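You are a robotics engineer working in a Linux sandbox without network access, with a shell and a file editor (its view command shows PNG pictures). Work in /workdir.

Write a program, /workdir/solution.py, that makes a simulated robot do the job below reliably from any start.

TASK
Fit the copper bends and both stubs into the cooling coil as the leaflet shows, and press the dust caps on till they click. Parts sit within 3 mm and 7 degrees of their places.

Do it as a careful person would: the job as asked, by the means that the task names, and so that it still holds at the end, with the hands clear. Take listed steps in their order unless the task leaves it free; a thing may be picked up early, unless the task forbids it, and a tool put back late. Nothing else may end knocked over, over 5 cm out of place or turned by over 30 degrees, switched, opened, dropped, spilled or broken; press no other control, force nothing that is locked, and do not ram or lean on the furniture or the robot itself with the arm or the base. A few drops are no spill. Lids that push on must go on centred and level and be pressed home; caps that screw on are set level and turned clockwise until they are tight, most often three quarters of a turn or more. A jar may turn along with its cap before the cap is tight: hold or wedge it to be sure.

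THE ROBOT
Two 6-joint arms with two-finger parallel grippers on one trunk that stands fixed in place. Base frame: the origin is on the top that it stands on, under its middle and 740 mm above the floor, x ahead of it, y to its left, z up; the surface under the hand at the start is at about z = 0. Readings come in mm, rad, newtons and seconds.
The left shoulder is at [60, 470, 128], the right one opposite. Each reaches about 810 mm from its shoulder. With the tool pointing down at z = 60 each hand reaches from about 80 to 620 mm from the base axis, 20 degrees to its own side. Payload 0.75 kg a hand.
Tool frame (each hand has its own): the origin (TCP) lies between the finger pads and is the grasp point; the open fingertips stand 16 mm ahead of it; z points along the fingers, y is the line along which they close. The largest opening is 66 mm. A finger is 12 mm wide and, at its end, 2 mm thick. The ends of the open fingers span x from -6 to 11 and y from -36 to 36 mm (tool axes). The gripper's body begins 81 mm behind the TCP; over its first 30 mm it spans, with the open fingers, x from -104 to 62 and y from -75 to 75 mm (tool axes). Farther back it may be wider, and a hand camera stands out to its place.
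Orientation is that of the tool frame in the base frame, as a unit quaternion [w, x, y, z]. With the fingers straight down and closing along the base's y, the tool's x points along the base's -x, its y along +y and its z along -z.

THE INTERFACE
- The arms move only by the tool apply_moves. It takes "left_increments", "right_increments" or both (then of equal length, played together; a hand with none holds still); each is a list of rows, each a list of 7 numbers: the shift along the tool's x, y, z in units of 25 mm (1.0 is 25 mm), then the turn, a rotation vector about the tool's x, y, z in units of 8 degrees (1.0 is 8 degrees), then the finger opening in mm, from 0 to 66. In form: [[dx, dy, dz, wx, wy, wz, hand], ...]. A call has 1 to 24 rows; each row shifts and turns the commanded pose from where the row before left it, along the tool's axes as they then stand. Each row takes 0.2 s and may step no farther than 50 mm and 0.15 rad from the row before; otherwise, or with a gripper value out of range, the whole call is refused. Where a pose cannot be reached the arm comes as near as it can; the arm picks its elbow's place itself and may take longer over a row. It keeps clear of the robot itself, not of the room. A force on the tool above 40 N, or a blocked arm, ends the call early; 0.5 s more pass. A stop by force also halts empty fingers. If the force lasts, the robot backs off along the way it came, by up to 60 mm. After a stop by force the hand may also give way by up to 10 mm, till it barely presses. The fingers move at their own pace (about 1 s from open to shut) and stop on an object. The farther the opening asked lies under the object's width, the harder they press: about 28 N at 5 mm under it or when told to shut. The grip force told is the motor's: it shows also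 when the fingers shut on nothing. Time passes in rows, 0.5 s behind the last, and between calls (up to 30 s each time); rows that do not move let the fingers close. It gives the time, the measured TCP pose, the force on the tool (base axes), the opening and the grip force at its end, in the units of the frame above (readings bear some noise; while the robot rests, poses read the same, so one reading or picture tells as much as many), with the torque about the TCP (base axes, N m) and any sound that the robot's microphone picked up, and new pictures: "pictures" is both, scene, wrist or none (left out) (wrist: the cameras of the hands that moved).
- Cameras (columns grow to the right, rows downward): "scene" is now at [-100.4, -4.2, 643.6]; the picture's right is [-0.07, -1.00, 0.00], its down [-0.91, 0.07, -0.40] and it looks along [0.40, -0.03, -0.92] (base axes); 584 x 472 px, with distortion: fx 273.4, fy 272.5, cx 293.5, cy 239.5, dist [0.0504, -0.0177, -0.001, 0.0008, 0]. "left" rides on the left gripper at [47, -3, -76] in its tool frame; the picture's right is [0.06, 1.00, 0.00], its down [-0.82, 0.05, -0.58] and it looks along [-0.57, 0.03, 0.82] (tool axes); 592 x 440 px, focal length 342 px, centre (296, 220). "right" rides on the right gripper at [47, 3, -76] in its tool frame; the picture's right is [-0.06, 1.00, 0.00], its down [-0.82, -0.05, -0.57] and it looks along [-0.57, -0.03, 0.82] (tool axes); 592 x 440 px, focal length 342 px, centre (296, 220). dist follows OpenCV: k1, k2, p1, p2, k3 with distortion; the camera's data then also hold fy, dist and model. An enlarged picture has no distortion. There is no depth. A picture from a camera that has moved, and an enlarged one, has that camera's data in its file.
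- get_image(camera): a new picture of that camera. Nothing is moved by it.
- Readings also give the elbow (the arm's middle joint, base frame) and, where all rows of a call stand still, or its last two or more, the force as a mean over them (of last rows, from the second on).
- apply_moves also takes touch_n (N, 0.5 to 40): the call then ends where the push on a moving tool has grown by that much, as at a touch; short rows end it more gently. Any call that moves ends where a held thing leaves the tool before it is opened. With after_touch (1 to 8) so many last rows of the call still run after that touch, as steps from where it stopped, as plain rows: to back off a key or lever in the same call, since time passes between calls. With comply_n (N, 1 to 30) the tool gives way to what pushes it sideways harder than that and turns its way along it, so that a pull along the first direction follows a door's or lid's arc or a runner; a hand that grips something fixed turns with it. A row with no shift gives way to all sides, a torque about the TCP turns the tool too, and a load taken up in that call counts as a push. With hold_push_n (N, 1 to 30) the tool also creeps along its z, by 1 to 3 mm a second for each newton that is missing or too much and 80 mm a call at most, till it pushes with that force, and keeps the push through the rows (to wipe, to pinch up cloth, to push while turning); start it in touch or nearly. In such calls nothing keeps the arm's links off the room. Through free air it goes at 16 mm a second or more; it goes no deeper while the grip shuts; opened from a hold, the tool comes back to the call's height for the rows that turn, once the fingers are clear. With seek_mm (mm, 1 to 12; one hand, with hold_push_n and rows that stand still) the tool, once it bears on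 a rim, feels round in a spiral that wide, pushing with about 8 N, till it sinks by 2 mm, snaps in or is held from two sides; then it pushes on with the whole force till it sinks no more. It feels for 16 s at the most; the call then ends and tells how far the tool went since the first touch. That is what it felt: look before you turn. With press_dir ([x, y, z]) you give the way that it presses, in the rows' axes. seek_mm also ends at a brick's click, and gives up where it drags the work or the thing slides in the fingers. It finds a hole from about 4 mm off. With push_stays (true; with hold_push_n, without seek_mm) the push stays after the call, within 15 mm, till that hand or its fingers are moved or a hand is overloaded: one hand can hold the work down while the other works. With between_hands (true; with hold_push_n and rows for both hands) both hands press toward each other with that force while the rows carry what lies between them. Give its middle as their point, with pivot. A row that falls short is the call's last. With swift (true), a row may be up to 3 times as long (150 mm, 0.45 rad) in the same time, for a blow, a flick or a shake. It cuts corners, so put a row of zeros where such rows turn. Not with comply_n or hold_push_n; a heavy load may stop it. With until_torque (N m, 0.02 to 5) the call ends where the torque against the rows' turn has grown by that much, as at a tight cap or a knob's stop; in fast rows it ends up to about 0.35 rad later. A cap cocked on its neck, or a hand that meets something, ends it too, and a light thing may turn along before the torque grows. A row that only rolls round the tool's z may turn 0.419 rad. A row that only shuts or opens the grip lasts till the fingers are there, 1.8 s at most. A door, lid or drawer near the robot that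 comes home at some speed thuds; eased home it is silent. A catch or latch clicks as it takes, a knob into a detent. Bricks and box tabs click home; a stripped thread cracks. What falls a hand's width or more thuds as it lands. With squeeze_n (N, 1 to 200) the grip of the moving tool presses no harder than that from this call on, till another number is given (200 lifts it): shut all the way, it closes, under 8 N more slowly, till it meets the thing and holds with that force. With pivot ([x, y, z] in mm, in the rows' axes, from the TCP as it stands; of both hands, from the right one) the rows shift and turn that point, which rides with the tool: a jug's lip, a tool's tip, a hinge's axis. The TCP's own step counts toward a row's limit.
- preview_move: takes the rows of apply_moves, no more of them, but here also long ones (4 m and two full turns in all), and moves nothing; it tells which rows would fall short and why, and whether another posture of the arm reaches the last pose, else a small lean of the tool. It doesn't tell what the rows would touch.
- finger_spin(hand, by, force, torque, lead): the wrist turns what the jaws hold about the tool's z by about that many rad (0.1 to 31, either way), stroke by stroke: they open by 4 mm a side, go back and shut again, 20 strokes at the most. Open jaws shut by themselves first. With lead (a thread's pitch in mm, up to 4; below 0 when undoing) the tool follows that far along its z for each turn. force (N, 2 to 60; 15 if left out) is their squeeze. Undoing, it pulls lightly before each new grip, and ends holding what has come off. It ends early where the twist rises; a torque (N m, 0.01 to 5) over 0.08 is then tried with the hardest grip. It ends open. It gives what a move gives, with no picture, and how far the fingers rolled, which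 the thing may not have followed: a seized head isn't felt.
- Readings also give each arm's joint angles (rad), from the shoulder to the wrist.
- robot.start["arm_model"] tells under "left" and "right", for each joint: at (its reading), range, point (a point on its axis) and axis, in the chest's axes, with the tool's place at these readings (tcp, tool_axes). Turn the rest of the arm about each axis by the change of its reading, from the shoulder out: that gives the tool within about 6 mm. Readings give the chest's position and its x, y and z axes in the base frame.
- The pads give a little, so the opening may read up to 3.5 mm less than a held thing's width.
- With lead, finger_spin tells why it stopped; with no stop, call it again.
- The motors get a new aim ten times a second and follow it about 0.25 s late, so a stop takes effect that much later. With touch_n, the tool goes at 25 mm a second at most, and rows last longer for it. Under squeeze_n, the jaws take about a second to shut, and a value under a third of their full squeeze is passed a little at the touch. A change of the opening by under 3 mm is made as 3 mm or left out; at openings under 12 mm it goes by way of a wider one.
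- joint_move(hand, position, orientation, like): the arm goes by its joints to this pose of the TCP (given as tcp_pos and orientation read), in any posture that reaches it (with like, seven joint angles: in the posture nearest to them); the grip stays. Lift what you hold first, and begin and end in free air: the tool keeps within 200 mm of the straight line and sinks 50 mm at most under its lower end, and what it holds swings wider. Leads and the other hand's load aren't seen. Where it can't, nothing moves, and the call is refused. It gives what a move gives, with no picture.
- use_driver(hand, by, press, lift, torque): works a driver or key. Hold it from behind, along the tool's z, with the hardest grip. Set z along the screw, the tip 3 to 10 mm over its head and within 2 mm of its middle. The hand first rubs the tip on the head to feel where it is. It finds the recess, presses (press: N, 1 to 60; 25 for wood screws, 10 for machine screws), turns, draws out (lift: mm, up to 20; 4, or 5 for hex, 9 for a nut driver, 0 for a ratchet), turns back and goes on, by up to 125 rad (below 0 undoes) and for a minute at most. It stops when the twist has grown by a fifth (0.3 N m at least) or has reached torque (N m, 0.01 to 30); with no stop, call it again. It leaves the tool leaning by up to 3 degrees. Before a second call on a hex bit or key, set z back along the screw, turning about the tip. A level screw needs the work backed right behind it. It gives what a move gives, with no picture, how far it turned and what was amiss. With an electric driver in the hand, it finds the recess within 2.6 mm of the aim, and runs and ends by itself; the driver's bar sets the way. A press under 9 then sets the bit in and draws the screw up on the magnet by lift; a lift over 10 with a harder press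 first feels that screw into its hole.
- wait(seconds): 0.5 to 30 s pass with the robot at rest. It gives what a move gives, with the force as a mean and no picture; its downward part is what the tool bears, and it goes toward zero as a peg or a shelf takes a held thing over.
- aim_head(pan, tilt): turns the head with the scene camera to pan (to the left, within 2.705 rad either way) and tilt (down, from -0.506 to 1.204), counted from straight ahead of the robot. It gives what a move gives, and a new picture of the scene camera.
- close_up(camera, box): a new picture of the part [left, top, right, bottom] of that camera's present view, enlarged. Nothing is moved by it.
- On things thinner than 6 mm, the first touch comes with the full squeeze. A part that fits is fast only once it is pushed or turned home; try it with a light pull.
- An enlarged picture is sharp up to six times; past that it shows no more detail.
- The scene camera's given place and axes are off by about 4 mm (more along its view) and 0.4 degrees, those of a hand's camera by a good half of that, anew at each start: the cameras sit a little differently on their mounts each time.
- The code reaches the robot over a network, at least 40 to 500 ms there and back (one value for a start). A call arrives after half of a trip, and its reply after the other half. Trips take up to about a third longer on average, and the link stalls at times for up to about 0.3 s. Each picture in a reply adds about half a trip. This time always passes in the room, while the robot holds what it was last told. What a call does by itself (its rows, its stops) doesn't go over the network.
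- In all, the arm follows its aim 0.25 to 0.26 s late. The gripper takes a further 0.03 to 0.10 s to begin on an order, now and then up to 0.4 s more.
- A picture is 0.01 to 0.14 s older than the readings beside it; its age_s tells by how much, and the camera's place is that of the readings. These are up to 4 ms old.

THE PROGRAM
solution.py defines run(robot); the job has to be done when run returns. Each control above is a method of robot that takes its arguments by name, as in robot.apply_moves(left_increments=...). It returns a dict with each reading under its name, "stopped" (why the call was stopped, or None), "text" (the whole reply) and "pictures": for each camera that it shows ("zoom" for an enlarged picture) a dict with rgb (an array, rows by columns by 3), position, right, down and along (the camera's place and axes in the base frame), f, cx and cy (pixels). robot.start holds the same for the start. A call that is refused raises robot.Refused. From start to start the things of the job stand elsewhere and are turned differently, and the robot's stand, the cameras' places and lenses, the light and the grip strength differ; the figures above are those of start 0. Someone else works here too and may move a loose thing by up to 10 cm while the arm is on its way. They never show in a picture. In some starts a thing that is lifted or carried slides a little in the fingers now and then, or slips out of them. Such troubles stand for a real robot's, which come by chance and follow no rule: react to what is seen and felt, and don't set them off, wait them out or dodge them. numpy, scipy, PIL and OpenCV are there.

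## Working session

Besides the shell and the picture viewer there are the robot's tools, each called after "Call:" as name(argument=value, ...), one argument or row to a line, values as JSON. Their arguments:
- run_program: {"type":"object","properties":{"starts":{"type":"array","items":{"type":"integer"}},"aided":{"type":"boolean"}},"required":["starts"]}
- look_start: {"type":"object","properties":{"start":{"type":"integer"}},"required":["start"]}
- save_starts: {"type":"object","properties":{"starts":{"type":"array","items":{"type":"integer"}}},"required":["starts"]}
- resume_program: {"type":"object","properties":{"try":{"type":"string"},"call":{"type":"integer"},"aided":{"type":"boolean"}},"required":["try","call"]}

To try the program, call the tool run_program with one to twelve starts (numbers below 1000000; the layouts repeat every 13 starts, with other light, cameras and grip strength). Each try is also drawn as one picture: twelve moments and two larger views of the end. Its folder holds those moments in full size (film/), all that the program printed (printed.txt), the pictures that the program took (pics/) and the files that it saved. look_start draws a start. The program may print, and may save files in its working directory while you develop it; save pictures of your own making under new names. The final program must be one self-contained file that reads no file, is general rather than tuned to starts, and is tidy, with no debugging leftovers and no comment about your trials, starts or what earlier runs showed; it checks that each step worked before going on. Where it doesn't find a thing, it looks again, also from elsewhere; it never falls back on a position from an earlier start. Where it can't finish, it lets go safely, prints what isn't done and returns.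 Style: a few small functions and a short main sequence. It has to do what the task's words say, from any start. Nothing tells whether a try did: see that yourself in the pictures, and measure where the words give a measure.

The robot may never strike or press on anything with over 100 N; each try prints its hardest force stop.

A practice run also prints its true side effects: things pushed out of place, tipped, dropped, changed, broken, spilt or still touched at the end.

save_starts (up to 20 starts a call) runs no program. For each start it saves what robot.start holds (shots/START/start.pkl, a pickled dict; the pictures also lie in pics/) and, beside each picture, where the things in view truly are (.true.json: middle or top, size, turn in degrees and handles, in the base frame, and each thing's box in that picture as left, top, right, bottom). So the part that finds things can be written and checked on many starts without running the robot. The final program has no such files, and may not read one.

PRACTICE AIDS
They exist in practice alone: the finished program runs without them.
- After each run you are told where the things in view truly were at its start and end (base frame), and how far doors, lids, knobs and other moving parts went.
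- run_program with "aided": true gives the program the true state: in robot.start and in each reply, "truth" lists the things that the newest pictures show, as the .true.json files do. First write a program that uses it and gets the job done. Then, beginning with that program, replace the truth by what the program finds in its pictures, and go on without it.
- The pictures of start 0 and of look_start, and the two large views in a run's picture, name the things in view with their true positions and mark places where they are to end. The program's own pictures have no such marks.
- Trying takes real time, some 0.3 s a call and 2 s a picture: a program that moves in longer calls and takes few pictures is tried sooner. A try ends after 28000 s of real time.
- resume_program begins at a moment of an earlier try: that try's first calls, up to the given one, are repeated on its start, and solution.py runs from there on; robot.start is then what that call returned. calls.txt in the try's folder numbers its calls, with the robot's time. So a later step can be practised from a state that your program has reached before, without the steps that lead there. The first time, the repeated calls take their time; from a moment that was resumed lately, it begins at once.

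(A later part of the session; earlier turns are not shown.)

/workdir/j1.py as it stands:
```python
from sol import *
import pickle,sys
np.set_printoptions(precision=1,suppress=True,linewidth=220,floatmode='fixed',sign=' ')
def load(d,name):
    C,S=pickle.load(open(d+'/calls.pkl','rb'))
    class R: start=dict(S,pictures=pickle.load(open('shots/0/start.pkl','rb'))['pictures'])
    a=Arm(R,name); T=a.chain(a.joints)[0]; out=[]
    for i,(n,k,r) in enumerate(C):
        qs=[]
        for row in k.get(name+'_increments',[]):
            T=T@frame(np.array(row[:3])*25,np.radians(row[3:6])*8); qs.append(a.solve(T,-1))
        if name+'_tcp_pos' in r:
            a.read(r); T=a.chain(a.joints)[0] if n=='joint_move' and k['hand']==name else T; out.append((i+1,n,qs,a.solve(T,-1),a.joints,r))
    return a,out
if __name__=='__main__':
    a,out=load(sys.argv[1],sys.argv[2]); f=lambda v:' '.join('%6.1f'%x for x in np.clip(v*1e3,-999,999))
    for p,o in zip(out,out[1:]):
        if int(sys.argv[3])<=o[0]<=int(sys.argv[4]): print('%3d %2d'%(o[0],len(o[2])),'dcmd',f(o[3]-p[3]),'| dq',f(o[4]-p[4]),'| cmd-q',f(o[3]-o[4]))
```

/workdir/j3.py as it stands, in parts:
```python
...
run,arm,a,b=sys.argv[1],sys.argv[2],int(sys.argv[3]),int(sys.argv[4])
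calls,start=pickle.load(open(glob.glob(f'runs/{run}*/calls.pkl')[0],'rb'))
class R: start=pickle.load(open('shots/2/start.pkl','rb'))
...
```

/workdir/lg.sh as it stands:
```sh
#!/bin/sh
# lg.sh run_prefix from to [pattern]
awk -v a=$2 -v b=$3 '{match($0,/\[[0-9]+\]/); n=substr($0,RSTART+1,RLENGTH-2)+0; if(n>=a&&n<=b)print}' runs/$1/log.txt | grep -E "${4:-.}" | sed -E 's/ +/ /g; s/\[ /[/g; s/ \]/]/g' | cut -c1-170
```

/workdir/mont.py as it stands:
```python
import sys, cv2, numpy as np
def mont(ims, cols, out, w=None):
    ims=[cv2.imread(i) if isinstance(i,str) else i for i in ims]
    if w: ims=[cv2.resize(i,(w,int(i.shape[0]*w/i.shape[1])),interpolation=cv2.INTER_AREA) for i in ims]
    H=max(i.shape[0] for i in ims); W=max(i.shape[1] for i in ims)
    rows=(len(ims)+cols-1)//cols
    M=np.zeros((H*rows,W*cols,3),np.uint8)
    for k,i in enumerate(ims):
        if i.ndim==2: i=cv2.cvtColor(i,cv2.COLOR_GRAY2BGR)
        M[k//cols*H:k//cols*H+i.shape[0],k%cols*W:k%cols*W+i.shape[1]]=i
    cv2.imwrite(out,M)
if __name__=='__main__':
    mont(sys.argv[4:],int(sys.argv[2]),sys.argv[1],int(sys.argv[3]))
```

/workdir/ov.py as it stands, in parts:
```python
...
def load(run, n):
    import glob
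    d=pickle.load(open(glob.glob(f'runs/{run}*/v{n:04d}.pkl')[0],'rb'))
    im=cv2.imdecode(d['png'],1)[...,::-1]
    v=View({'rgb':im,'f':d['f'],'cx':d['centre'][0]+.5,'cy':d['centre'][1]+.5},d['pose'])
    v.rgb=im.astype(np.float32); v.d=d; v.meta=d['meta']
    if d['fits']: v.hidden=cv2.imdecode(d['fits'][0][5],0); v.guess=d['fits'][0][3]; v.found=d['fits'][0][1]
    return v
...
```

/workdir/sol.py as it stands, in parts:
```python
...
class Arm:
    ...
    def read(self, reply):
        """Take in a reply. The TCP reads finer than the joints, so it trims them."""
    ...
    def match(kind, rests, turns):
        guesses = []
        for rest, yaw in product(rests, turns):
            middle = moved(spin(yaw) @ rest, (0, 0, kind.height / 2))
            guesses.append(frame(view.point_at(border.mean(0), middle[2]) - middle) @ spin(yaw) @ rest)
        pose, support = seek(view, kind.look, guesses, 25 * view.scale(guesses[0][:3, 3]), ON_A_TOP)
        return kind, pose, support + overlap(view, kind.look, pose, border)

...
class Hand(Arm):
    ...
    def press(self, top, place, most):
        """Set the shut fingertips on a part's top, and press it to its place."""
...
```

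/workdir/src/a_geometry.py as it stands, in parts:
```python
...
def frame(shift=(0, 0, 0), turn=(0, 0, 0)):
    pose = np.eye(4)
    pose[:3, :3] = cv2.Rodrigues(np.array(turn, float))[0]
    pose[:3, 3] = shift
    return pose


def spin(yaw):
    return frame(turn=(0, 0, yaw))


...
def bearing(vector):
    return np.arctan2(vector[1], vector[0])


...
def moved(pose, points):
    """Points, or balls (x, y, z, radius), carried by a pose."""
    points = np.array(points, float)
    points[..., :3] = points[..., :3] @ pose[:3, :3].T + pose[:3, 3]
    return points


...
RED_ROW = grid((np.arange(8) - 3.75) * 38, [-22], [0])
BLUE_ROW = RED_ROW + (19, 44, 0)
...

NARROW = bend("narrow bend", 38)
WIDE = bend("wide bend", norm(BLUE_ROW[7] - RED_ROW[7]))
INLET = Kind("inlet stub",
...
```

Call:
run_program(
  starts=[26,27,28,29,30,31],
  aided=true,
)

```text
start 26: the program ran to its end; ended at 965 s after 659 calls; force stops 0; side effects: none; picture: runs/016_start26/film.png
truly, at the start (base frame, mm): narrow coil bend middle [80.0, 271.0, 35.0], turned -97.0 degrees; narrow coil bend middle [126.0, 265.0, 35.0], turned -97.0 degrees; narrow coil bend middle [172.0, 259.0, 35.0], turned -97.0 degrees; narrow coil bend middle [217.0, 253.0, 35.0], turned -97.0 degrees; narrow coil bend middle [54.0, -310.0, 35.0], turned -84.0 degrees; narrow coil bend middle [99.0, -305.0, 35.0], turned -84.0 degrees; wide coil bend middle [145.0, -301.0, 37.0], turned -84.0 degrees; inlet stub middle [252.0, -256.0, 36.0], turned 29.0 degrees; wide outlet stub middle [219.0, 56.0, 31.0], turned -86.0 degrees; red dust cap middle [211.0, -410.0, 9.0], turned 40.0 degrees; blue dust cap middle [240.0, -138.0, 9.0], turned 88.0 degrees; leaflet middle [440.0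, -1.0, 133.0], turned -98.0 degrees; finned cooling coil middle [123.0, -26.0, 62.0], turned -90.0 degrees; drilled kitting block middle [122.0, -303.0, 10.0], turned 6.0 degrees; drilled kitting block middle [149.0, 262.0, 10.0], turned -7.0 degrees
truly, at the end (base frame, mm): narrow coil bend middle [101.0, 59.0, 139.0], turned -90.0 degrees; narrow coil bend middle [145.0, 40.0, 139.0], turned -90.0 degrees; narrow coil bend middle [101.0, -17.0, 139.0], turned -90.0 degrees; narrow coil bend middle [145.0, -35.0, 139.0], turned -90.0 degrees; narrow coil bend middle [145.0, -111.0, 139.0], turned -90.0 degrees; narrow coil bend middle [101.0, -92.0, 139.0], turned -90.0 degrees; wide coil bend middle [123.0, -159.0, 141.0], turned 157.0 degrees; inlet stub middle [101.0, 116.0, 148.0], turned 78.0 degrees; wide outlet stub middle [337.0, 315.0, 10.0], turned -118.0 degrees; red dust cap middle [101.0, 116.0, 181.0], turned 114.0 degrees; blue dust cap middle [360.0, 301.0, 13.0], turned 59.0 degrees; drilled kitting block middle [122.0, -303.0, 10.0], turned 5.0 degrees; drilled kitting block middle [149.0, 264.0, 10.0], turned -8.0 degrees
Looking again, because row 1 steps farther than a row can; nothing moved.
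Looking again, because the outlet stub is not in its place.
Looking again, because no blue cap is found within reach.
Looking again, because no blue cap is found within reach.
Looking again, because no blue cap is found within reach.
Looking again, because no blue cap is found within reach.
Looking again, because no blue cap is found within reach.
Not fitted: blue cap

start 27: the program ran to its end; ended at 887 s after 576 calls; force stops 0; side effects: none; picture: runs/016_start27/film.png
truly, at the start (base frame, mm): narrow coil bend middle [118.0, -246.0, 35.0], turned 114.0 degrees; narrow coil bend middle [76.0, -265.0, 35.0], turned 114.0 degrees; narrow coil bend middle [34.0, -284.0, 35.0], turned 114.0 degrees; narrow coil bend middle [-8.0, -302.0, 35.0], turned 114.0 degrees; narrow coil bend middle [175.0, 257.0, 35.0], turned 86.0 degrees; narrow coil bend middle [129.0, 260.0, 35.0], turned 86.0 degrees; wide coil bend middle [83.0, 264.0, 37.0], turned 86.0 degrees; inlet stub middle [304.0, 310.0, 36.0], turned -166.0 degrees; wide outlet stub middle [110.0, 158.0, 31.0], turned 101.0 degrees; red dust cap middle [337.0, -4.0, 9.0], turned 114.0 degrees; blue dust cap middle [220.0, 396.0, 9.0], turned -59.0 degrees; drilled kitting block middle [106.0, 262.0, 10.0], turned 176.0 degrees; finned cooling coil middle [227.0, -24.0, 62.0], turned 90.0 degrees; drilled kitting block middle [55.0, -274.0, 10.0], turned -156.0 degrees
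truly, at the end (base frame, mm): narrow coil bend middle [205.0, -15.0, 139.0], turned 90.0 degrees; narrow coil bend middle [249.0, -34.0, 139.0], turned 90.0 degrees; narrow coil bend middle [205.0, -90.0, 139.0], turned 90.0 degrees; narrow coil bend middle [249.0, -110.0, 139.0], turned 90.0 degrees; narrow coil bend middle [249.0, 42.0, 139.0], turned 90.0 degrees; narrow coil bend middle [205.0, 61.0, 139.0], turned 90.0 degrees; wide coil bend middle [227.0, 109.0, 141.0], turned 157.0 degrees; inlet stub middle [249.0, -166.0, 148.0], turned 121.0 degrees; wide outlet stub middle [205.0, -148.0, 143.0], turned 58.0 degrees; red dust cap middle [249.0, -166.0, 181.0], turned 31.0 degrees; blue dust cap middle [205.0, -148.0, 171.0], turned 57.0 degrees; drilled kitting block middle [107.0, 262.0, 10.0], turned 176.0 degrees; drilled kitting block middle [55.0, -273.0, 10.0], turned -156.0 degrees
All parts are fitted.

start 28: the program ran to its end; ended at 1189 s after 637 calls; force stops 0; side effects: none; picture: runs/016_start28/film.png
truly, at the start (base frame, mm): narrow coil bend middle [226.0, 371.0, 35.0], turned -92.0 degrees; narrow coil bend middle [272.0, 369.0, 35.0], turned -92.0 degrees; narrow coil bend middle [318.0, 367.0, 35.0], turned -92.0 degrees; narrow coil bend middle [364.0, 365.0, 35.0], turned -92.0 degrees; narrow coil bend middle [104.0, -197.0, 35.0], turned -98.0 degrees; narrow coil bend middle [149.0, -203.0, 35.0], turned -98.0 degrees; wide coil bend middle [195.0, -209.0, 37.0], turned -98.0 degrees; inlet stub middle [337.0, 85.0, 36.0], turned 13.0 degrees; wide outlet stub middle [354.0, -124.0, 31.0], turned -25.0 degrees; red dust cap middle [389.0, -74.0, 9.0], turned 125.0 degrees; blue dust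 cap middle [157.0, -321.0, 9.0], turned 35.0 degrees; finned cooling coil middle [223.0, 74.0, 62.0], turned -90.0 degrees; leaflet middle [550.0, 201.0, 133.0], turned -91.0 degrees; drilled kitting block middle [172.0, -206.0, 10.0], turned -8.0 degrees; drilled kitting block middle [295.0, 368.0, 10.0], turned -2.0 degrees
truly, at the end (base frame, mm): narrow coil bend middle [201.0, 159.0, 139.0], turned -90.0 degrees; narrow coil bend middle [245.0, 140.0, 139.0], turned -90.0 degrees; narrow coil bend middle [201.0, 83.0, 139.0], turned -90.0 degrees; narrow coil bend middle [245.0, 64.0, 139.0], turned -90.0 degrees; narrow coil bend middle [201.0, 7.0, 139.0], turned -90.0 degrees; narrow coil bend middle [245.0, -11.0, 139.0], turned -90.0 degrees; wide coil bend middle [223.0, -59.0, 141.0], turned 157.0 degrees; inlet stub middle [201.0, 216.0, 148.0], turned 46.0 degrees; wide outlet stub middle [245.0, 197.0, 143.0], turned 16.0 degrees; red dust cap middle [201.0, 216.0, 181.0], turned -161.0 degrees; blue dust cap middle [245.0, 197.0, 171.0], turned -154.0 degrees; drilled kitting block middle [294.0, 368.0, 10.0], turned -2.0 degrees; drilled kitting block middle [172.0, -210.0, 10.0], turned -7.0 degrees; leaflet middle [550.0, 201.0, 133.0], turned -91.0 degrees
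All parts are fitted.

start 29: the program ran to its end; ended at 1056 s after 600 calls; force stops 0; side effects: none; picture: runs/016_start29/film.png
truly, at the start (base frame, mm): narrow coil bend middle [264.0, 353.0, 35.0], turned -79.0 degrees; narrow coil bend middle [309.0, 362.0, 35.0], turned -79.0 degrees; narrow coil bend middle [354.0, 371.0, 35.0], turned -79.0 degrees; narrow coil bend middle [399.0, 380.0, 35.0], turned -79.0 degrees; narrow coil bend middle [244.0, -199.0, 35.0], turned -99.0 degrees; narrow coil bend middle [290.0, -206.0, 35.0], turned -99.0 degrees; wide coil bend middle [335.0, -213.0, 37.0], turned -99.0 degrees; inlet stub middle [331.0, -90.0, 36.0], turned -4.0 degrees; wide outlet stub middle [390.0, 68.0, 31.0], turned -51.0 degrees; red dust cap middle [118.0, -207.0, 9.0], turned -42.0 degrees; blue dust cap middle [402.0, -120.0, 9.0], turned -145.0 degrees; finned cooling coil middle [223.0, 74.0, 62.0], turned -90.0 degrees; drilled kitting block middle [331.0, 366.0, 10.0], turned 11.0 degrees; drilled kitting block middle [312.0, -210.0, 10.0], turned -9.0 degrees; leaflet middle [567.0, 26.0, 133.0], turned -89.0 degrees
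truly, at the end (base frame, mm): narrow coil bend middle [245.0, 65.0, 139.0], turned -90.0 degrees; narrow coil bend middle [201.0, 83.0, 139.0], turned -90.0 degrees; narrow coil bend middle [245.0, 140.0, 139.0], turned -90.0 degrees; narrow coil bend middle [201.0, 159.0, 139.0], turned -90.0 degrees; narrow coil bend middle [201.0, 8.0, 139.0], turned -90.0 degrees; narrow coil bend middle [245.0, -11.0, 139.0], turned -90.0 degrees; wide coil bend middle [223.0, -59.0, 141.0], turned 157.0 degrees; inlet stub middle [201.0, 216.0, 148.0], turned -60.0 degrees; wide outlet stub middle [245.0, 197.0, 143.0], turned 28.0 degrees; red dust cap middle [201.0, 216.0, 181.0], turned -2.0 degrees; blue dust cap middle [245.0, 197.0, 171.0], turned -85.0 degrees; drilled kitting block middle [332.0, 367.0, 10.0], turned 11.0 degrees; drilled kitting block middle [310.0, -212.0, 10.0], turned -9.0 degrees
All parts are fitted.

start 30: the program ran to its end; ended at 974 s after 589 calls; force stops 0; side effects: none; picture: runs/016_start30/film.png
truly, at the start (base frame, mm): narrow coil bend middle [224.0, 385.0, 35.0], turned -110.0 degrees; narrow coil bend middle [267.0, 370.0, 35.0], turned -110.0 degrees; narrow coil bend middle [310.0, 354.0, 35.0], turned -110.0 degrees; narrow coil bend middle [354.0, 339.0, 35.0], turned -110.0 degrees; narrow coil bend middle [192.0, -246.0, 35.0], turned -74.0 degrees; narrow coil bend middle [236.0, -234.0, 35.0], turned -74.0 degrees; wide coil bend middle [280.0, -221.0, 37.0], turned -74.0 degrees; inlet stub middle [366.0, -236.0, 36.0], turned -20.0 degrees; wide outlet stub middle [386.0, -57.0, 31.0], turned 71.0 degrees; red dust cap middle [488.0, -190.0, 9.0], turned 129.0 degrees; blue dust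 cap middle [322.0, -42.0, 9.0], turned 168.0 degrees; finned cooling coil middle [223.0, 74.0, 62.0], turned -90.0 degrees; drilled kitting block middle [289.0, 362.0, 10.0], turned -20.0 degrees; leaflet middle [537.0, 101.0, 133.0], turned -97.0 degrees; drilled kitting block middle [258.0, -228.0, 10.0], turned 16.0 degrees
truly, at the end (base frame, mm): narrow coil bend middle [201.0, 159.0, 139.0], turned -90.0 degrees; narrow coil bend middle [245.0, 141.0, 139.0], turned -90.0 degrees; narrow coil bend middle [201.0, 83.0, 139.0], turned -90.0 degrees; narrow coil bend middle [245.0, 64.0, 139.0], turned -90.0 degrees; narrow coil bend middle [245.0, -11.0, 139.0], turned -90.0 degrees; narrow coil bend middle [201.0, 8.0, 139.0], turned -90.0 degrees; wide coil bend middle [223.0, -59.0, 141.0], turned 157.0 degrees; inlet stub middle [201.0, 217.0, 148.0], turned 32.0 degrees; wide outlet stub middle [245.0, 197.0, 143.0], turned -46.0 degrees; red dust cap middle [201.0, 217.0, 181.0], turned 48.0 degrees; blue dust cap middle [245.0, 197.0, 171.0], turned -96.0 degrees; drilled kitting block middle [288.0, 362.0, 10.0], turned -20.0 degrees; drilled kitting block middle [256.0, -230.0, 10.0], turned 16.0 degrees
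All parts are fitted.

start 31: the program ran to its end; ended at 1112 s after 552 calls; force stops 0; side effects: none; picture: runs/016_start31/film.png
truly, at the start (base frame, mm): narrow coil bend middle [233.0, 368.0, 35.0], turned -72.0 degrees; narrow coil bend middle [277.0, 382.0, 35.0], turned -72.0 degrees; narrow coil bend middle [321.0, 396.0, 35.0], turned -72.0 degrees; narrow coil bend middle [365.0, 410.0, 35.0], turned -72.0 degrees; narrow coil bend middle [329.0, -179.0, 35.0], turned -91.0 degrees; narrow coil bend middle [375.0, -180.0, 35.0], turned -91.0 degrees; wide coil bend middle [420.0, -181.0, 37.0], turned -91.0 degrees; inlet stub middle [183.0, -173.0, 36.0], turned 140.0 degrees; wide outlet stub middle [396.0, 121.0, 31.0], turned 173.0 degrees; red dust cap middle [157.0, -4.0, 9.0], turned -173.0 degrees; blue dust cap middle [272.0, -219.0, 9.0], turned 119.0 degrees; finned cooling coil middle [273.0, 74.0, 62.0], turned -90.0 degrees; drilled kitting block middle [398.0, -181.0, 10.0], turned -1.0 degrees; drilled kitting block middle [299.0, 389.0, 10.0], turned 18.0 degrees; leaflet middle [641.0, 156.0, 133.0], turned -91.0 degrees
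truly, at the end (base frame, mm): narrow coil bend middle [295.0, 64.0, 139.0], turned -90.0 degrees; narrow coil bend middle [251.0, 83.0, 139.0], turned -90.0 degrees; narrow coil bend middle [295.0, 140.0, 139.0], turned -90.0 degrees; narrow coil bend middle [251.0, 159.0, 139.0], turned -90.0 degrees; narrow coil bend middle [251.0, 8.0, 139.0], turned -91.0 degrees; narrow coil bend middle [295.0, -12.0, 139.0], turned -90.0 degrees; wide coil bend middle [273.0, -59.0, 141.0], turned 157.0 degrees; inlet stub middle [251.0, 216.0, 148.0], turned 121.0 degrees; wide outlet stub middle [295.0, 197.0, 143.0], turned -92.0 degrees; red dust cap middle [251.0, 216.0, 181.0], turned 90.0 degrees; blue dust cap middle [295.0, 197.0, 171.0], turned -141.0 degrees; drilled kitting block middle [299.0, 391.0, 10.0], turned 18.0 degrees; drilled kitting block middle [393.0, -185.0, 10.0], turned -1.0 degrees
All parts are fitted.
```

```bash
cd /workdir
for d in runs/016*; do echo $d; cat $d/printed.txt | cut -c1-150 | head -12; grep -c "lower False" $d/log.txt; grep "TEXT\|STOP" $d/log.txt | tr -s ' ' | tr '\n' ';'; echo; done
```

```text
runs/016_start26
Looking again, because row 1 steps farther than a row can; nothing moved.
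Looking again, because the outlet stub is not in its place.
Looking again, because no blue cap is found within reach.
Looking again, because no blue cap is found within reach.
Looking again, because no blue cap is found within reach.
Looking again, because no blue cap is found within reach.
Looking again, because no blue cap is found within reach.
Not fitted: blue cap
0
 [517] TEXT heard: snap; [568] TEXT heard: snap;
runs/016_start27
All parts are fitted.
2
 [464] TEXT heard: snap; [570] TEXT heard: snap;
runs/016_start28
All parts are fitted.
1
 [536] TEXT heard: snap; [632] TEXT heard: snap;
runs/016_start29
All parts are fitted.
0
 [515] TEXT heard: snap; [595] TEXT heard: snap;
runs/016_start30
All parts are fitted.
0
 [528] TEXT heard: snap; [584] TEXT heard: snap;
runs/016_start31
All parts are fitted.
0
 [466] TEXT heard: snap; [546] TEXT heard: snap;
```

```bash
cd /workdir
cp -r src tmp/src_016; ./lg.sh 016_start26 522 620 | grep -v "sight_coil\|set_opening\|spot" | head -70; python3 j1.py runs/016_start26 right 561 570
```

```text
[522] travel left 1 calls, to [295. 500. 300.] miss [5.76 0.08 -0.76] q [-0.13 -0.39 1.72 -0. 1.81 -0.13]
[522] PICK right blue cap [236. -138. -0.] up 1.0 cost 1.6 width 24.2 cpu 93
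 [525] travel right 3 calls, to [244. -159. 59.] miss [-2.82 -4.56 -0.9] q [0.79 0.12 2.08 0.55 0.92 -1.8]
 [527] sight blue cap 0.95 at [235.17 -137.81 0.1] moved [-0.75 -0.27 0.11] [0.16 0.11 -22.73]
 [528] settle 1 calls, miss [-0.72 -0.37 -2.24] [-0.04 0.41 -0.14]
 [529] sight blue cap 0.97 at [235.15 -137.98 0.31] moved [-0.02 -0.16 0.21] [0.12 0.13 0.51]
 [531] settle 2 calls, miss [0.48 -1.97 -1.24] [0.16 0.32 0.13]
 [532] sight blue cap 0.97 at [235.43 -138.32 0.3] moved [0.28 -0.34 -0.01] [0.15 0.07 -20.54]
 [533] settle 1 calls, miss [-0.42 -0.38 -0.34] [0.11 0.04 0.15]
 [537] inspect 0.92 change [0.75 0.09 0.13 -0.04 0.14 0.04] opening 23.5
[539] travel right 2 calls, to [139. 96. 221.] miss [-1.82 -1.88 -0.99] q [1.44 0.47 0.99 -0.07 1.26 0.06]
[540] inspect 0.83 change [0.11 -0.01 -0.04 -0.04 -0.06 -0.04] opening 23.5
 [542] sight_fitted outlet stub 0.96 [0.44 -0.47 -0.55 -0.33 0.48 3.25] ['wide outlet stub', [145.0, 97.0, 143.0], -116.0, 0, [112.0, 174.0]]
[542] sight_seat 0.96 [0.75 0.52 -1.09]
[543] settle 1 calls, miss [-1.19 -1.04 -6.71] [-0.11 0.71 0.1]
[544] inspect 0.84 change [0.13 -0.01 -0.24 -0.03 -0.01 -0.] opening 23.5
 [546] sight_fitted outlet stub 0.96 [0.47 -0.07 0.19 0.36 -0.11 -4.46] ['wide outlet stub', [145.0, 97.0, 143.0], -116.0, 0, [112.0, 174.0]]
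[546] sight_seat 0.96 [0.64 -0.01 -0.18]
[551] settle 5 calls, miss [0.44 -0.39 -0.32] [0.22 0.13 -0.12]
 [552] low [-0.03 -0.23 10.56 -0.09 -0.51 0.06] F [-1.0, -5.6, 2.2] 23.5
 [552] dip [-0.03 -0.23 10.56 -0.09 -0.51 0.06] F [-1.0, -5.6, 2.2] 23.5
 [553] low [-0.25 -1.31 1.83 -0.37 -0.55 0.19] F [0.5, 7.6, 2.0] 23.5
 [554] low [-0.84 0.81 1.6 0.26 0.33 -0.08] F [1.8, 9.0, 6.8] 23.5
 [555] low [-0.92 0.53 1.7 0.26 0.33 -0.05] F [-1.4, -5.5, -1.1] 23.5
[555] lower True
 [559] sight_fitted blue cap 0.96 [0.5 0.34 1.82 0.22 0.25 -0.06] ['blue dust cap', [145.0, 98.0, 172.0], 38.0, 0, [163.0, 180.0]]
 [562] settle 2 calls, miss [-0.14 -0.4 -2.11] [-0.23 0.27 -0.46]
 [564] push [0.97 -1.71 1.64] F [-0.3, -9.5, 4.8]
 [565] push [0.02 0.21 1.32] F [0.7, 6.1, 16.4]
 [566] push [-0.16 0.26 1.22] F [-0.2, -1.0, 16.1]
 [567] push [0.6 -0.21 1.02] F [0.4, 1.9, 21.1]
 [568] TEXT heard: snap
 [568] push [0.2 -1.28 0.14] F [-0.1, -7.4, 19.8]
 [568] push None True
[568] press_home RAISED Refused('row 1 steps farther than a row can; nothing moved')
[571] travel right 2 calls, to [288. -498. 306.] miss [4.59 0.89 4.81] q [-0.13 -0.39 1.72 0. 1.81 -0.13]
[581] PICK left blue cap [141. 99. 162.] up 1.0 cost 0.0 width 24.2 cpu 104
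 [583] travel left 2 calls, to [133. 103. 222.] miss [-1.66 -0.78 1.13] q [1.44 -0.06 1.68 -0.15 1.34 0.58]
 [585] sight blue cap 0.92 at [140.81 98.49 162.1] moved [-0.05 -0.08 0.12] [-0.09 -0.05 0.61]
 [586] settle 1 calls, miss [-1.13 0.06 0.71] [0.09 -0.08 0.44]
 [587] sight blue cap 0.95 at [140.97 98.54 162.32] moved [0.16 0.04 0.22] [-0.06 -0.06 -0.07]
 [588] settle 1 calls, miss [0.41 1.67 0.12] [0.29 -0.24 -0.]
 [589] sight blue cap 0.98 at [141.36 98.51 161.99] moved [0.39 -0.03 -0.33] [-0.09 -0.09 -1.67]
 [590] settle 1 calls, miss [-0.31 0.45 -0.72] [0.04 0.11 0.01]
 [594] inspect 0.91 change [0.51 -0.12 -0.53 -0.2 -0.65 0.19] opening 23.7
[595] travel left 1 calls, to [138. 94. 220.] miss [-2.86 -3.47 0.65] q [1.36 -0.05 1.68 -0.02 1.31 -0.02]
[596] inspect 0.94 change [0.07 0.02 -0.13 -0.03 0.02 0.01] opening 23.7
 [598] sight_fitted RAISED Trouble('the outlet stub is not in its place')
[598] sight_seat RAISED Trouble('the outlet stub is not in its place')
 [600] travel left 2 calls, to [365. 297. 69.] miss [3.67 -2.13 11.43] q [0.52 0.01 2.18 -0.01 0.74 -0.07]
 [601] inspect 0.62 change [-0.93 -0.04 0.66 0. 0.28 -0.02] opening 23.7
 [603] settle 2 calls, miss [-1.11 1.21 -1.63] [0.36 0.76 0.25]
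 [604] dip [-0.29 1.17 0.57 -0.18 0.87 -75.42] F [-7.7, 4.0, 24.2] 23.7
[608] travel left 1 calls, to [301. 501. 295.] miss [11.34 1.72 -5.53] q [-0.13 -0.39 1.72 -0. 1.81 -0.13]
561  9 dcmd  -21.0   88.8  -72.6   12.7    5.2  -17.2 | dq  -11.8   61.4  -61.1   10.1   -2.4  -19.0 | cmd-q   -4.5   -2.5   -4.6   12.1   -5.8   -2.4
562  2 dcmd   -2.2    4.3    6.1   -0.1   -0.2    0.0 | dq   -2.3    7.0   -0.6    0.6    1.4   -4.0 | cmd-q   -4.5   -5.2    2.0   11.4   -7.4    1.6
563  6 dcmd   10.9  -21.8   35.2   -7.1  -28.2   16.5 | dq    0.5   -3.5   15.0   -3.5  -24.3   14.0 | cmd-q    5.9  -23.5   22.3    7.8  -11.3    4.1
564  4 dcmd   -0.3   37.4  -10.6    0.8   29.0   -6.3 | dq    1.4    7.6  -16.8   -6.2   30.9    0.0 | cmd-q    4.2    6.3   28.4   14.8  -13.2   -2.2
565  4 dcmd    0.7    6.2   17.4    2.7  -12.4   -0.3 | dq    0.4   -5.7   14.1    4.1  -23.4    0.0 | cmd-q    4.6   18.2   31.7   13.5   -2.1   -2.5
566  4 dcmd    0.4    9.0    7.2   -0.4    4.2   -0.2 | dq    0.3   -0.3    0.9    0.1   -1.1   -1.0 | cmd-q    4.7   27.5   37.9   12.9    3.1   -1.8
567  4 dcmd    0.2    9.2    4.5   -0.4    5.2    0.5 | dq    0.0   -0.0    0.4   -4.0    1.5    0.0 | cmd-q    4.9   36.8   42.1   16.5    6.8   -1.3
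568  4 dcmd    0.2    9.2    5.1    2.6    3.3    0.6 | dq    0.4    0.7    0.1    0.2    5.7    0.0 | cmd-q    4.6   45.3   47.0   18.9    4.4   -0.8
569  4 dcmd    0.0    0.0    0.0    0.0    0.0    0.0 | dq    0.7    0.5   -0.7   -0.4    0.0    0.0 | cmd-q    3.8   44.7   47.8   19.3    4.4   -0.8
570 24 dcmd -999.0 -661.7  434.9   26.4  442.8 -131.2 | dq -999.0 -603.0  476.4   56.6  442.8 -135.0 | cmd-q    8.0  -14.1    6.2  -10.9    4.3    3.0
```

```bash
cd /workdir && cat > sm.py <<'E'
"""summary of runs: sm.py prefix"""
import sys,glob,re,numpy as np
num=lambda s:[float(x) for x in re.findall(r'-?\d+\.?\d*(?:e[-+]\d+)?',s)]
for d in sorted(glob.glob(f'runs/{sys.argv[1]}*')):
    try: L=open(d+'/log.txt').read().splitlines()
    except OSError: print(d,open(d+'/printed.txt').read()); continue
    mins={}; ev=[]
    for l in L:
        m=re.match(r'\s*\[(\d+)\]\s+(\w+) (.*)',l)
        if not m: continue
        n,k,r=int(m[1]),m[2],m[3]
        if 'RAISED' in r:
            e='%d %s'%(n,r.split('(',1)[1][1:46])
            if e not in ev: ev.append(e)
            continue
        if k in('sight','inspect','sight_coil','sight_fitted'):
            v=num(r); mins[k]=min(mins.get(k,(9,0)),(v[0],n))
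            if k=='inspect' and (np.linalg.norm(v[1:4])>1.8 or abs(v[5])>2.2): ev.append('%d slid%s'%(n,np.round(v[1:7],1).tolist()))
            if k=='sight' and np.linalg.norm(v[4:7])>6: ev.append('%d moved%s'%(n,np.round(v[4:7]).tolist()))
            if k=='sight_coil' and np.linalg.norm(v[1:4])>2: ev.append('%d coil%s'%(n,np.round(v[1:4],1).tolist()))
        if k=='lower' and 'False' in r: ev.append('%d stuck'%n)
        if k in('TEXT','STOPPED'): ev.append('%d %s'%(n,r.replace('heard: ','')[:40]))
    print(d[5:],' '.join('%s %.2f@%d'%(k[-4:],*v) for k,v in mins.items()),'|','; '.join(ev[:14]),'|',open(d+'/printed.txt').read().strip().splitlines()[-1][:40])
E
python3 sm.py 016; ./lg.sh 016_start27 0 999 "lower False|PICK" | grep -B1 False;  ./lg.sh 016_start28 0 999 "low|settle|PICK" | grep -B6 False
```

```text
016_start26 ight 0.85@400 pect 0.61@128 coil 0.82@136 tted 0.90@395 | 517 snap; 568 snap; 568 row 1 steps farther than a row can; nothing m; 598 the outlet stub is not in its place') | Not fitted: blue cap
016_start27 ight 0.83@383 pect 0.83@402 coil 0.60@298 tted 0.85@547 | 128 slid[1.9, 0.1, 0.1, 0.2, 2.9, -0.5]; 435 slid[0.7, 0.1, 1.6, 0.1, 2.8, -0.4]; 464 snap; 530 stuck; 543 stuck; 570 snap | All parts are fitted.
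016_start28 ight 0.92@310 pect 0.70@240 coil 0.82@179 tted 0.87@540 | 236 slid[0.7, 0.4, 2.3, 0.3, -0.6, -0.0]; 536 snap; 596 slid[0.8, -0.0, 2.0, -0.1, -1.6, 0.1]; 607 stuck; 632 snap | All parts are fitted.
016_start29 ight 0.86@370 pect 0.79@243 coil 0.80@140 tted 0.89@222 | 173 slid[-0.8, 0.0, -0.1, -0.1, 2.2, -0.0]; 246 slid[-0.3, -0.1, 1.8, -0.2, 0.0, 0.1]; 279 slid[-0.4, 0.0, 2.6, -0.1, 1.1, 0.2]; 383 slid[1.1, 0.1, 1.5, -0.1, 0.1, 0.0]; 515 snap; 568 slid[0.7, 0.0, -0.1, -0.0, 2.8, 0.0]; 595 snap | All parts are fitted.
016_start30 ight 0.87@419 pect 0.80@472 coil 0.82@142 tted 0.91@521 | 528 snap; 584 snap | All parts are fitted.
016_start31 ight 0.89@350 pect 0.75@206 coil 0.82@130 tted 0.89@389 | 466 snap; 521 slid[2.0, 0.1, -0.7, -0.0, 0.0, 0.1]; 546 snap | All parts are fitted.
[494] PICK right blue cap [379. 1. 0.] up 1.0 cost 0.0 width 24.2 cpu 103
[530] lower False
[543] lower False
 [589] settle 9 calls, miss [0.3 2.36 -1.86] [-0.15 0.45 0.46]
[599] settle 1 calls, miss [2.26 1.33 -0.15] [-0. 0.19 -0.46]
[604] settle 2 calls, miss [-0.13 -0.02 0.54] [0.03 0.09 0.09]
 [605] low [0.15 1.87 11.43 -0.46 -0.03 -0.23] F [-0.6, 2.4, 7.1] 23.4
 [606] low [0.1 0.95 10.74 0.7 0.13 -0.23] F [2.0, -4.4, 6.6] 23.4
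 [607] low [-0.33 -0.87 8.87 0.3 0.28 -0.27] F [-0.3, 2.3, -2.3] 23.4
[607] lower False
```

```bash
cd /workdir && ./lg.sh 016_start27 494 560 "low|sight_seat|inspect|sight_fitted|settle" | cut -c1-110;  ./lg.sh 016_start28 580 620 "sight |low|sight_seat|inspect|sight_fitted|settle" | cut -c1-110; python3 mont.py tmp/m.png 3 520 runs/016_start26/v0128.jpg runs/016_start27/v0298.jpg runs/016_start28/v0596.jpg runs/016_start29/v0279.jpg runs/016_start28/v0240.jpg runs/016_start27/v0536.jpg
```

```text
 [500] settle 2 calls, miss [-1.13 -1. -6.57] [-0.09 0.46 -0.06]
 [502] settle 1 calls, miss [-1.01 -0.01 -1.12] [0.09 0.08 -0.13]
 [512] settle 9 calls, miss [-0.65 0.25 -0.59] [-0.42 -0.35 0.12]
 [516] inspect 0.91 change [0.02 0.06 -0.8 0.23 -0.24 -0.15] opening 23.8
[519] inspect 0.85 change [0.07 0. -0.13 -0.03 0.14 -0.01] opening 23.8
 [521] sight_fitted outlet stub 0.94 [-0.3 -0.41 -0.52 0.44 -0.05 -1.37] ['wide outlet stub', [205.0, -147.0, 
[521] sight_seat 0.94 [-0.6 0.54 0.]
[522] settle 1 calls, miss [-0.21 0.16 4.31] [-0.06 -0.75 -0.31]
[523] inspect 0.89 change [0.04 -0. -0.05 -0.01 0.07 -0.03] opening 23.8
 [525] sight_fitted outlet stub 0.93 [-0.11 -0.47 0.08 0.44 0.11 1.39] ['wide outlet stub', [205.0, -147.0, 14
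[525] sight_seat 0.93 [-0.81 0.11 0.83]
[527] settle 2 calls, miss [-0.35 0.17 1.64] [-0.16 -0.5 -0.26]
 [528] low [0.38 -0.06 10.48 0.44 0.42 0.11] F [-1.9, -5.0, 2.2] 23.8
 [529] low [0.52 -0.1 10.93 -0.47 -0.71 -0.02] F [2.3, 4.6, 5.1] 23.8
 [530] low [0.42 0.29 10.41 -0.36 -0.74 -0.06] F [0.4, 1.3, -1.0] 23.8
[530] lower False
[532] inspect 0.89 change [-0.02 -0. 0. -0.01 0.05 0.01] opening 23.8
 [534] sight_fitted outlet stub 0.92 [-0.14 -0.31 0.12 0.52 0.12 2.27] ['wide outlet stub', [205.0, -147.0, 14
[534] sight_seat 0.92 [-0.91 -0.29 0.53]
[535] settle 1 calls, miss [0.92 0.31 0.82] [0.13 0.01 -0.03]
[536] inspect 0.89 change [0. -0. 0.01 -0.01 -0.03 0.01] opening 23.8
 [538] sight_fitted outlet stub 0.90 [-0.11 -0.35 0.15 0.41 0.14 7.27] ['wide outlet stub', [205.0, -147.0, 14
[538] sight_seat 0.90 [-0.65 -0.27 0.47]
[540] settle 2 calls, miss [0.51 0.27 0.59] [-0.21 -0.22 0.11]
 [541] low [1.8 -1.39 11.22 0.57 0.13 -0.08] F [-2.6, -4.4, 4.4] 23.8
 [542] low [1.16 -0.12 11. -0.46 -0.54 0.07] F [4.3, 5.9, 6.3] 23.8
 [543] low [1.13 0.14 10.88 -0.37 -0.59 0.02] F [-0.1, 1.0, -0.2] 23.8
[543] lower False
[545] inspect 0.89 change [-0.19 -0.02 0. -0.02 0.76 0.11] opening 23.8
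 [547] sight_fitted outlet stub 0.85 [-0. -0.15 0.6 0.61 0.19 5.56] ['wide outlet stub', [205.0, -147.0, 143.0
[547] sight_seat 0.85 [-0.71 -0.47 1.14]
[548] settle 1 calls, miss [-0.15 0.63 0.47] [-0.14 -0.22 0.13]
[549] inspect 0.90 change [-0.02 -0.01 0.05 -0. 0.01 0.16] opening 23.8
 [551] sight_fitted outlet stub 0.91 [-0.32 -0.09 -0.1 0.4 0.28 4.45] ['wide outlet stub', [205.0, -147.0, 143
[551] sight_seat 0.91 [-0.4 -0.01 0.66]
[554] settle 3 calls, miss [-0.12 0.63 0.01] [-0.06 -0.1 -0.4]
 [555] low [-0.38 0.39 6.37 0.92 1.16 0.38] F [-2.8, -4.3, -1.3] 23.8
 [556] low [-0.41 1.51 2.32 0.09 -0.15 0.23] F [3.8, 7.1, 1.9] 23.8
 [557] low [0.29 0.21 1.45 -0.25 -0.58 -0.07] F [0.2, 1.8, 9.1] 23.8
 [558] low [0.26 0.4 1.75 -0.22 -0.55 -0.05] F [1.9, 3.5, 1.5] 23.8
[558] lower True
 [580] sight blue cap 0.99 at [61.51 -97.78 -0.3] moved [0.18 0.04 0.17] [0.04 0.04 17.56]
 [589] settle 9 calls, miss [0.3 2.36 -1.86] [-0.15 0.45 0.46]
 [593] inspect 0.91 change [0.41 0.25 -0.29 0.1 -0.86 -0.11] opening 23.7
[596] inspect 0.93 change [0.79 -0.03 2.01 -0.09 -1.61 0.11] opening 23.4
 [598] sight_fitted outlet stub 0.98 [0.12 0.18 -0.07 -0.04 0.12 1.33] ['wide outlet stub', [245.0, 198.0, 143
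[598] sight_seat 0.98 [0.23 -0.17 -0.57]
[599] settle 1 calls, miss [2.26 1.33 -0.15] [-0. 0.19 -0.46]
[600] inspect 0.90 change [-0.3 0.01 0.77 -0.02 0.41 0.02] opening 23.4
 [602] sight_fitted outlet stub 0.95 [0.2 -0. 0.09 -0.51 -0.21 0.62] ['wide outlet stub', [245.0, 198.0, 143.0
[602] sight_seat 0.95 [0.33 0.16 -0.44]
[604] settle 2 calls, miss [-0.13 -0.02 0.54] [0.03 0.09 0.09]
 [605] low [0.15 1.87 11.43 -0.46 -0.03 -0.23] F [-0.6, 2.4, 7.1] 23.4
 [606] low [0.1 0.95 10.74 0.7 0.13 -0.23] F [2.0, -4.4, 6.6] 23.4
 [607] low [-0.33 -0.87 8.87 0.3 0.28 -0.27] F [-0.3, 2.3, -2.3] 23.4
[607] lower False
[609] inspect 0.92 change [-0.06 0.01 0.13 -0.05 0.06 -0.01] opening 23.4
 [611] sight_fitted outlet stub 0.95 [-0.02 0.07 0.78 -0.02 0.07 0.2] ['wide outlet stub', [245.0, 197.0, 143.
[611] sight_seat 0.95 [-0.15 0.51 -0.25]
[612] settle 1 calls, miss [-0.62 -0.74 -0.65] [0.14 0.21 0.34]
[613] inspect 0.91 change [-0.03 -0.01 0.06 -0.02 -0.03 0.03] opening 23.4
 [615] sight_fitted outlet stub 0.92 [0.07 -0.23 0.57 -0.37 -0.23 1.45] ['wide outlet stub', [245.0, 197.0, 14
[615] sight_seat 0.92 [0. 0.2 -0.01]
[618] settle 3 calls, miss [-0.03 -0.16 -1.26] [-0.11 -0.02 0.09]
 [619] low [-0.15 -0.13 6.68 -1.57 0.17 -0.1] F [-0.9, 4.8, -1.8] 23.4
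 [620] low [-0. -0.32 2.03 0.01 0.02 -0.1] F [2.7, -6.8, 1.4] 23.4
```

View /workdir/tmp/m.png

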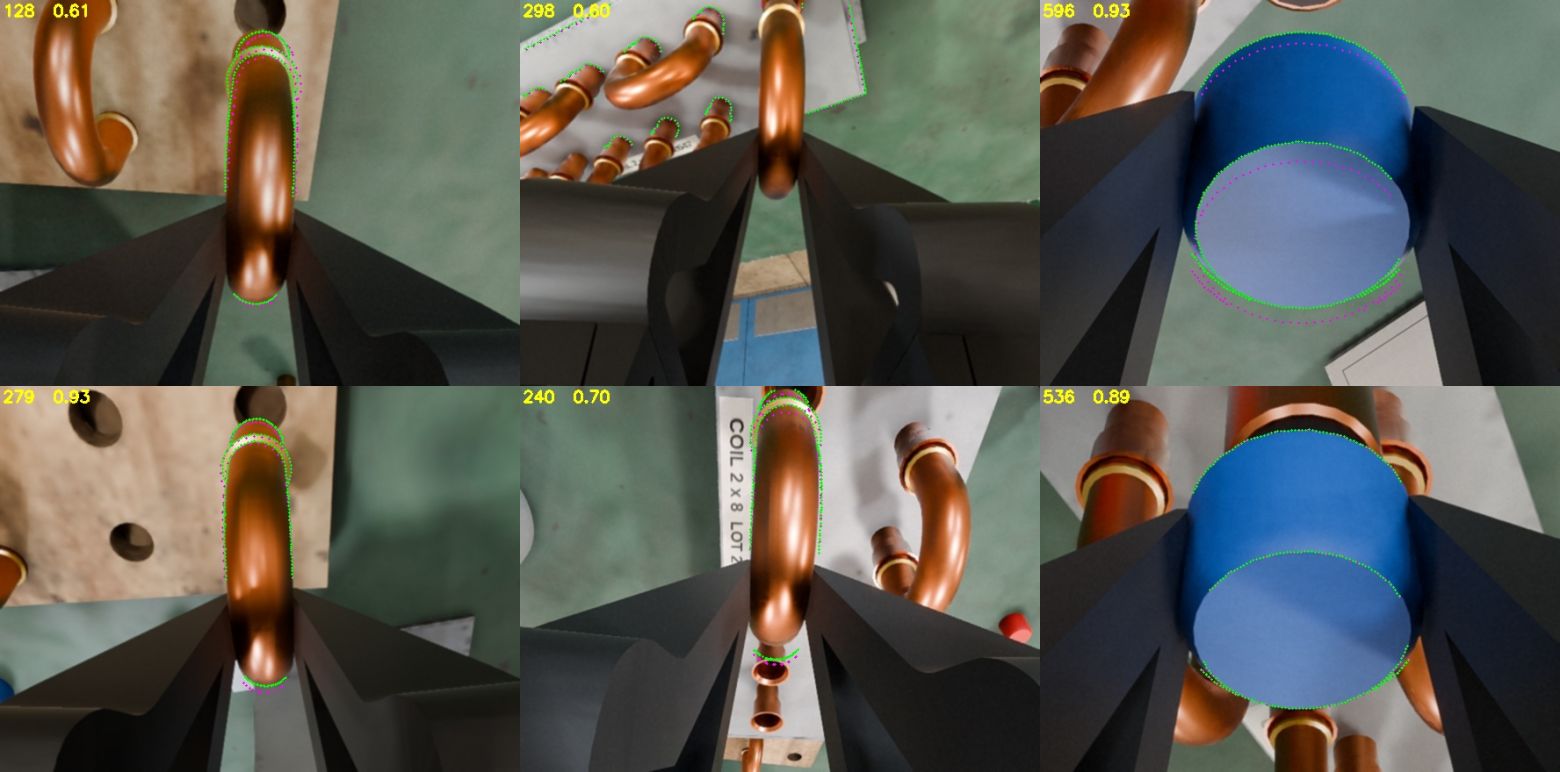

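```bash
cd /workdir && cat > bias.py <<'E'
import sys,glob,re
from ov import *
NM={'red cap':('red dust cap',8.5),'blue cap':('blue dust cap',8.5),'inlet stub':('inlet stub',36),'outlet stub':('wide outlet stub',31),'narrow bend':('narrow coil bend',26.7),'wide bend':('wide coil bend',29.1)}
tot={}
for d in sorted(glob.glob(f'runs/{sys.argv[1]}*')):
    C,S=pickle.load(open(d+'/calls.pkl','rb')); res={}
    ct=[t for t in S['truth'] if 'cooling' in t['name']][0]
    true_coil=frame((*ct['centre'][:2],0),(0,0,np.radians(ct['yaw'])))
    for l in open(d+'/log.txt'):
        m=re.match(r'\s*\[(\d+)\]\s+(\w+) (.*)',l)
        if not m: continue
        n=int(m[1])
        if m[2]=='PICK': kind=' '.join(m[3].split()[1:3]); arm=m[3][0]
        if m[2]=='sight_seat' and 'RAISED' not in l:
            v=pickle.load(open(d+'/v%04d.pkl'%n,'rb')); T=v['meta']['tool']; est=moved(T@v['meta']['in_hand'],(0,0,NM[kind][1]))
            tr=[np.array(t['centre']) for t in C[n-1][2]['truth'] if t['name']==NM[kind][0]]
            if not tr: continue
            tr=min(tr,key=lambda t:norm(t-est))
            if 'cap' in kind:
                row=(RED_ROW if 'red' in kind else BLUE_ROW)[0]; h=72 if 'red' in kind else 62
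                e=(est-moved(v['fits'][0][1],(0,0,h)))-(tr-moved(true_coil,row+(0,0,112+h)))
            else: e=moved(true_coil@inv(v['fits'][0][1]),est)-tr
            e=e@spin(bearing(T[:,0]))[:3,:3]
            res.setdefault(kind[:4]+arm,[]).append(e); tot.setdefault(kind,[]).append(e)
    print(d[-7:],' '.join('%s%s'%(k,np.round(np.mean(e,0),1).tolist()) for k,e in res.items()).replace(', ',','))
for k,e in tot.items(): print(k,len(e),np.mean(e,0),np.std(e,0))
E
python3 bias.py 016
```

```text
start26 narrl[-0.5,-0.5,-0.1] narrr[-0.2,0.6,0.3] wider[-0.3,0.5,-0.9] inler[0.6,0.5,0.8] outlr[-0.2,0.2,-0.4] red l[0.3,-0.2,0.3] bluer[0.7,-0.3,0.8]
start27 narrr[-0.6,-0.8,-0.3] narrl[-0.5,0.3,0.2] widel[-0.2,-0.1,-1.0] inler[-0.1,-0.9,0.5] outlr[0.5,-0.3,-0.4] red r[0.7,-0.4,0.6] bluer[0.9,-0.2,0.6]
start28 narrl[-0.1,-0.3,1.4] narrr[-0.2,0.4,-0.0] wider[-0.2,0.0,-0.1] inlel[0.2,-0.5,0.6] outll[-0.3,-0.4,-0.5] red l[-0.0,-0.2,-0.5] bluel[0.2,-0.0,0.4]
start29 narrl[-0.4,-0.6,-0.0] narrr[-0.1,0.6,-0.2] wider[-0.2,-0.2,-0.3] inlel[0.1,-0.5,0.4] outll[-0.5,-0.4,-0.7] red l[-0.1,-0.3,-0.5] bluel[0.3,0.0,1.0]
start30 narrl[-0.5,-0.4,-0.2] narrr[-0.6,0.4,0.1] wider[-0.7,0.0,-1.1] inlel[0.4,-0.4,0.4] outll[0.2,-0.5,-0.2] red l[-0.2,-0.1,-0.0] bluel[0.0,0.3,0.5]
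start31 narrl[-0.7,-0.6,-0.3] narrr[-0.4,0.8,-0.0] wider[-0.6,0.1,-0.7] inlel[0.6,-0.7,0.6] outll[-0.1,-0.2,-0.2] red l[-0.3,-0.6,-0.6] bluel[0.5,-0.8,0.4]
narrow bend 72 [-0.43 -0.19  0.07] [0.42 0.61 1.05]
wide bend 12 [-0.36  0.06 -0.68] [0.23 0.33 0.41]
inlet stub 12 [ 0.31 -0.41  0.52] [0.33 0.48 0.29]
outlet stub 12 [-0.07 -0.27 -0.39] [0.45 0.32 0.31]
red cap 12 [ 0.07 -0.31 -0.12] [0.4  0.28 0.54]
blue cap 18 [ 0.52 -0.15  0.61] [0.45 0.39 0.48]
```

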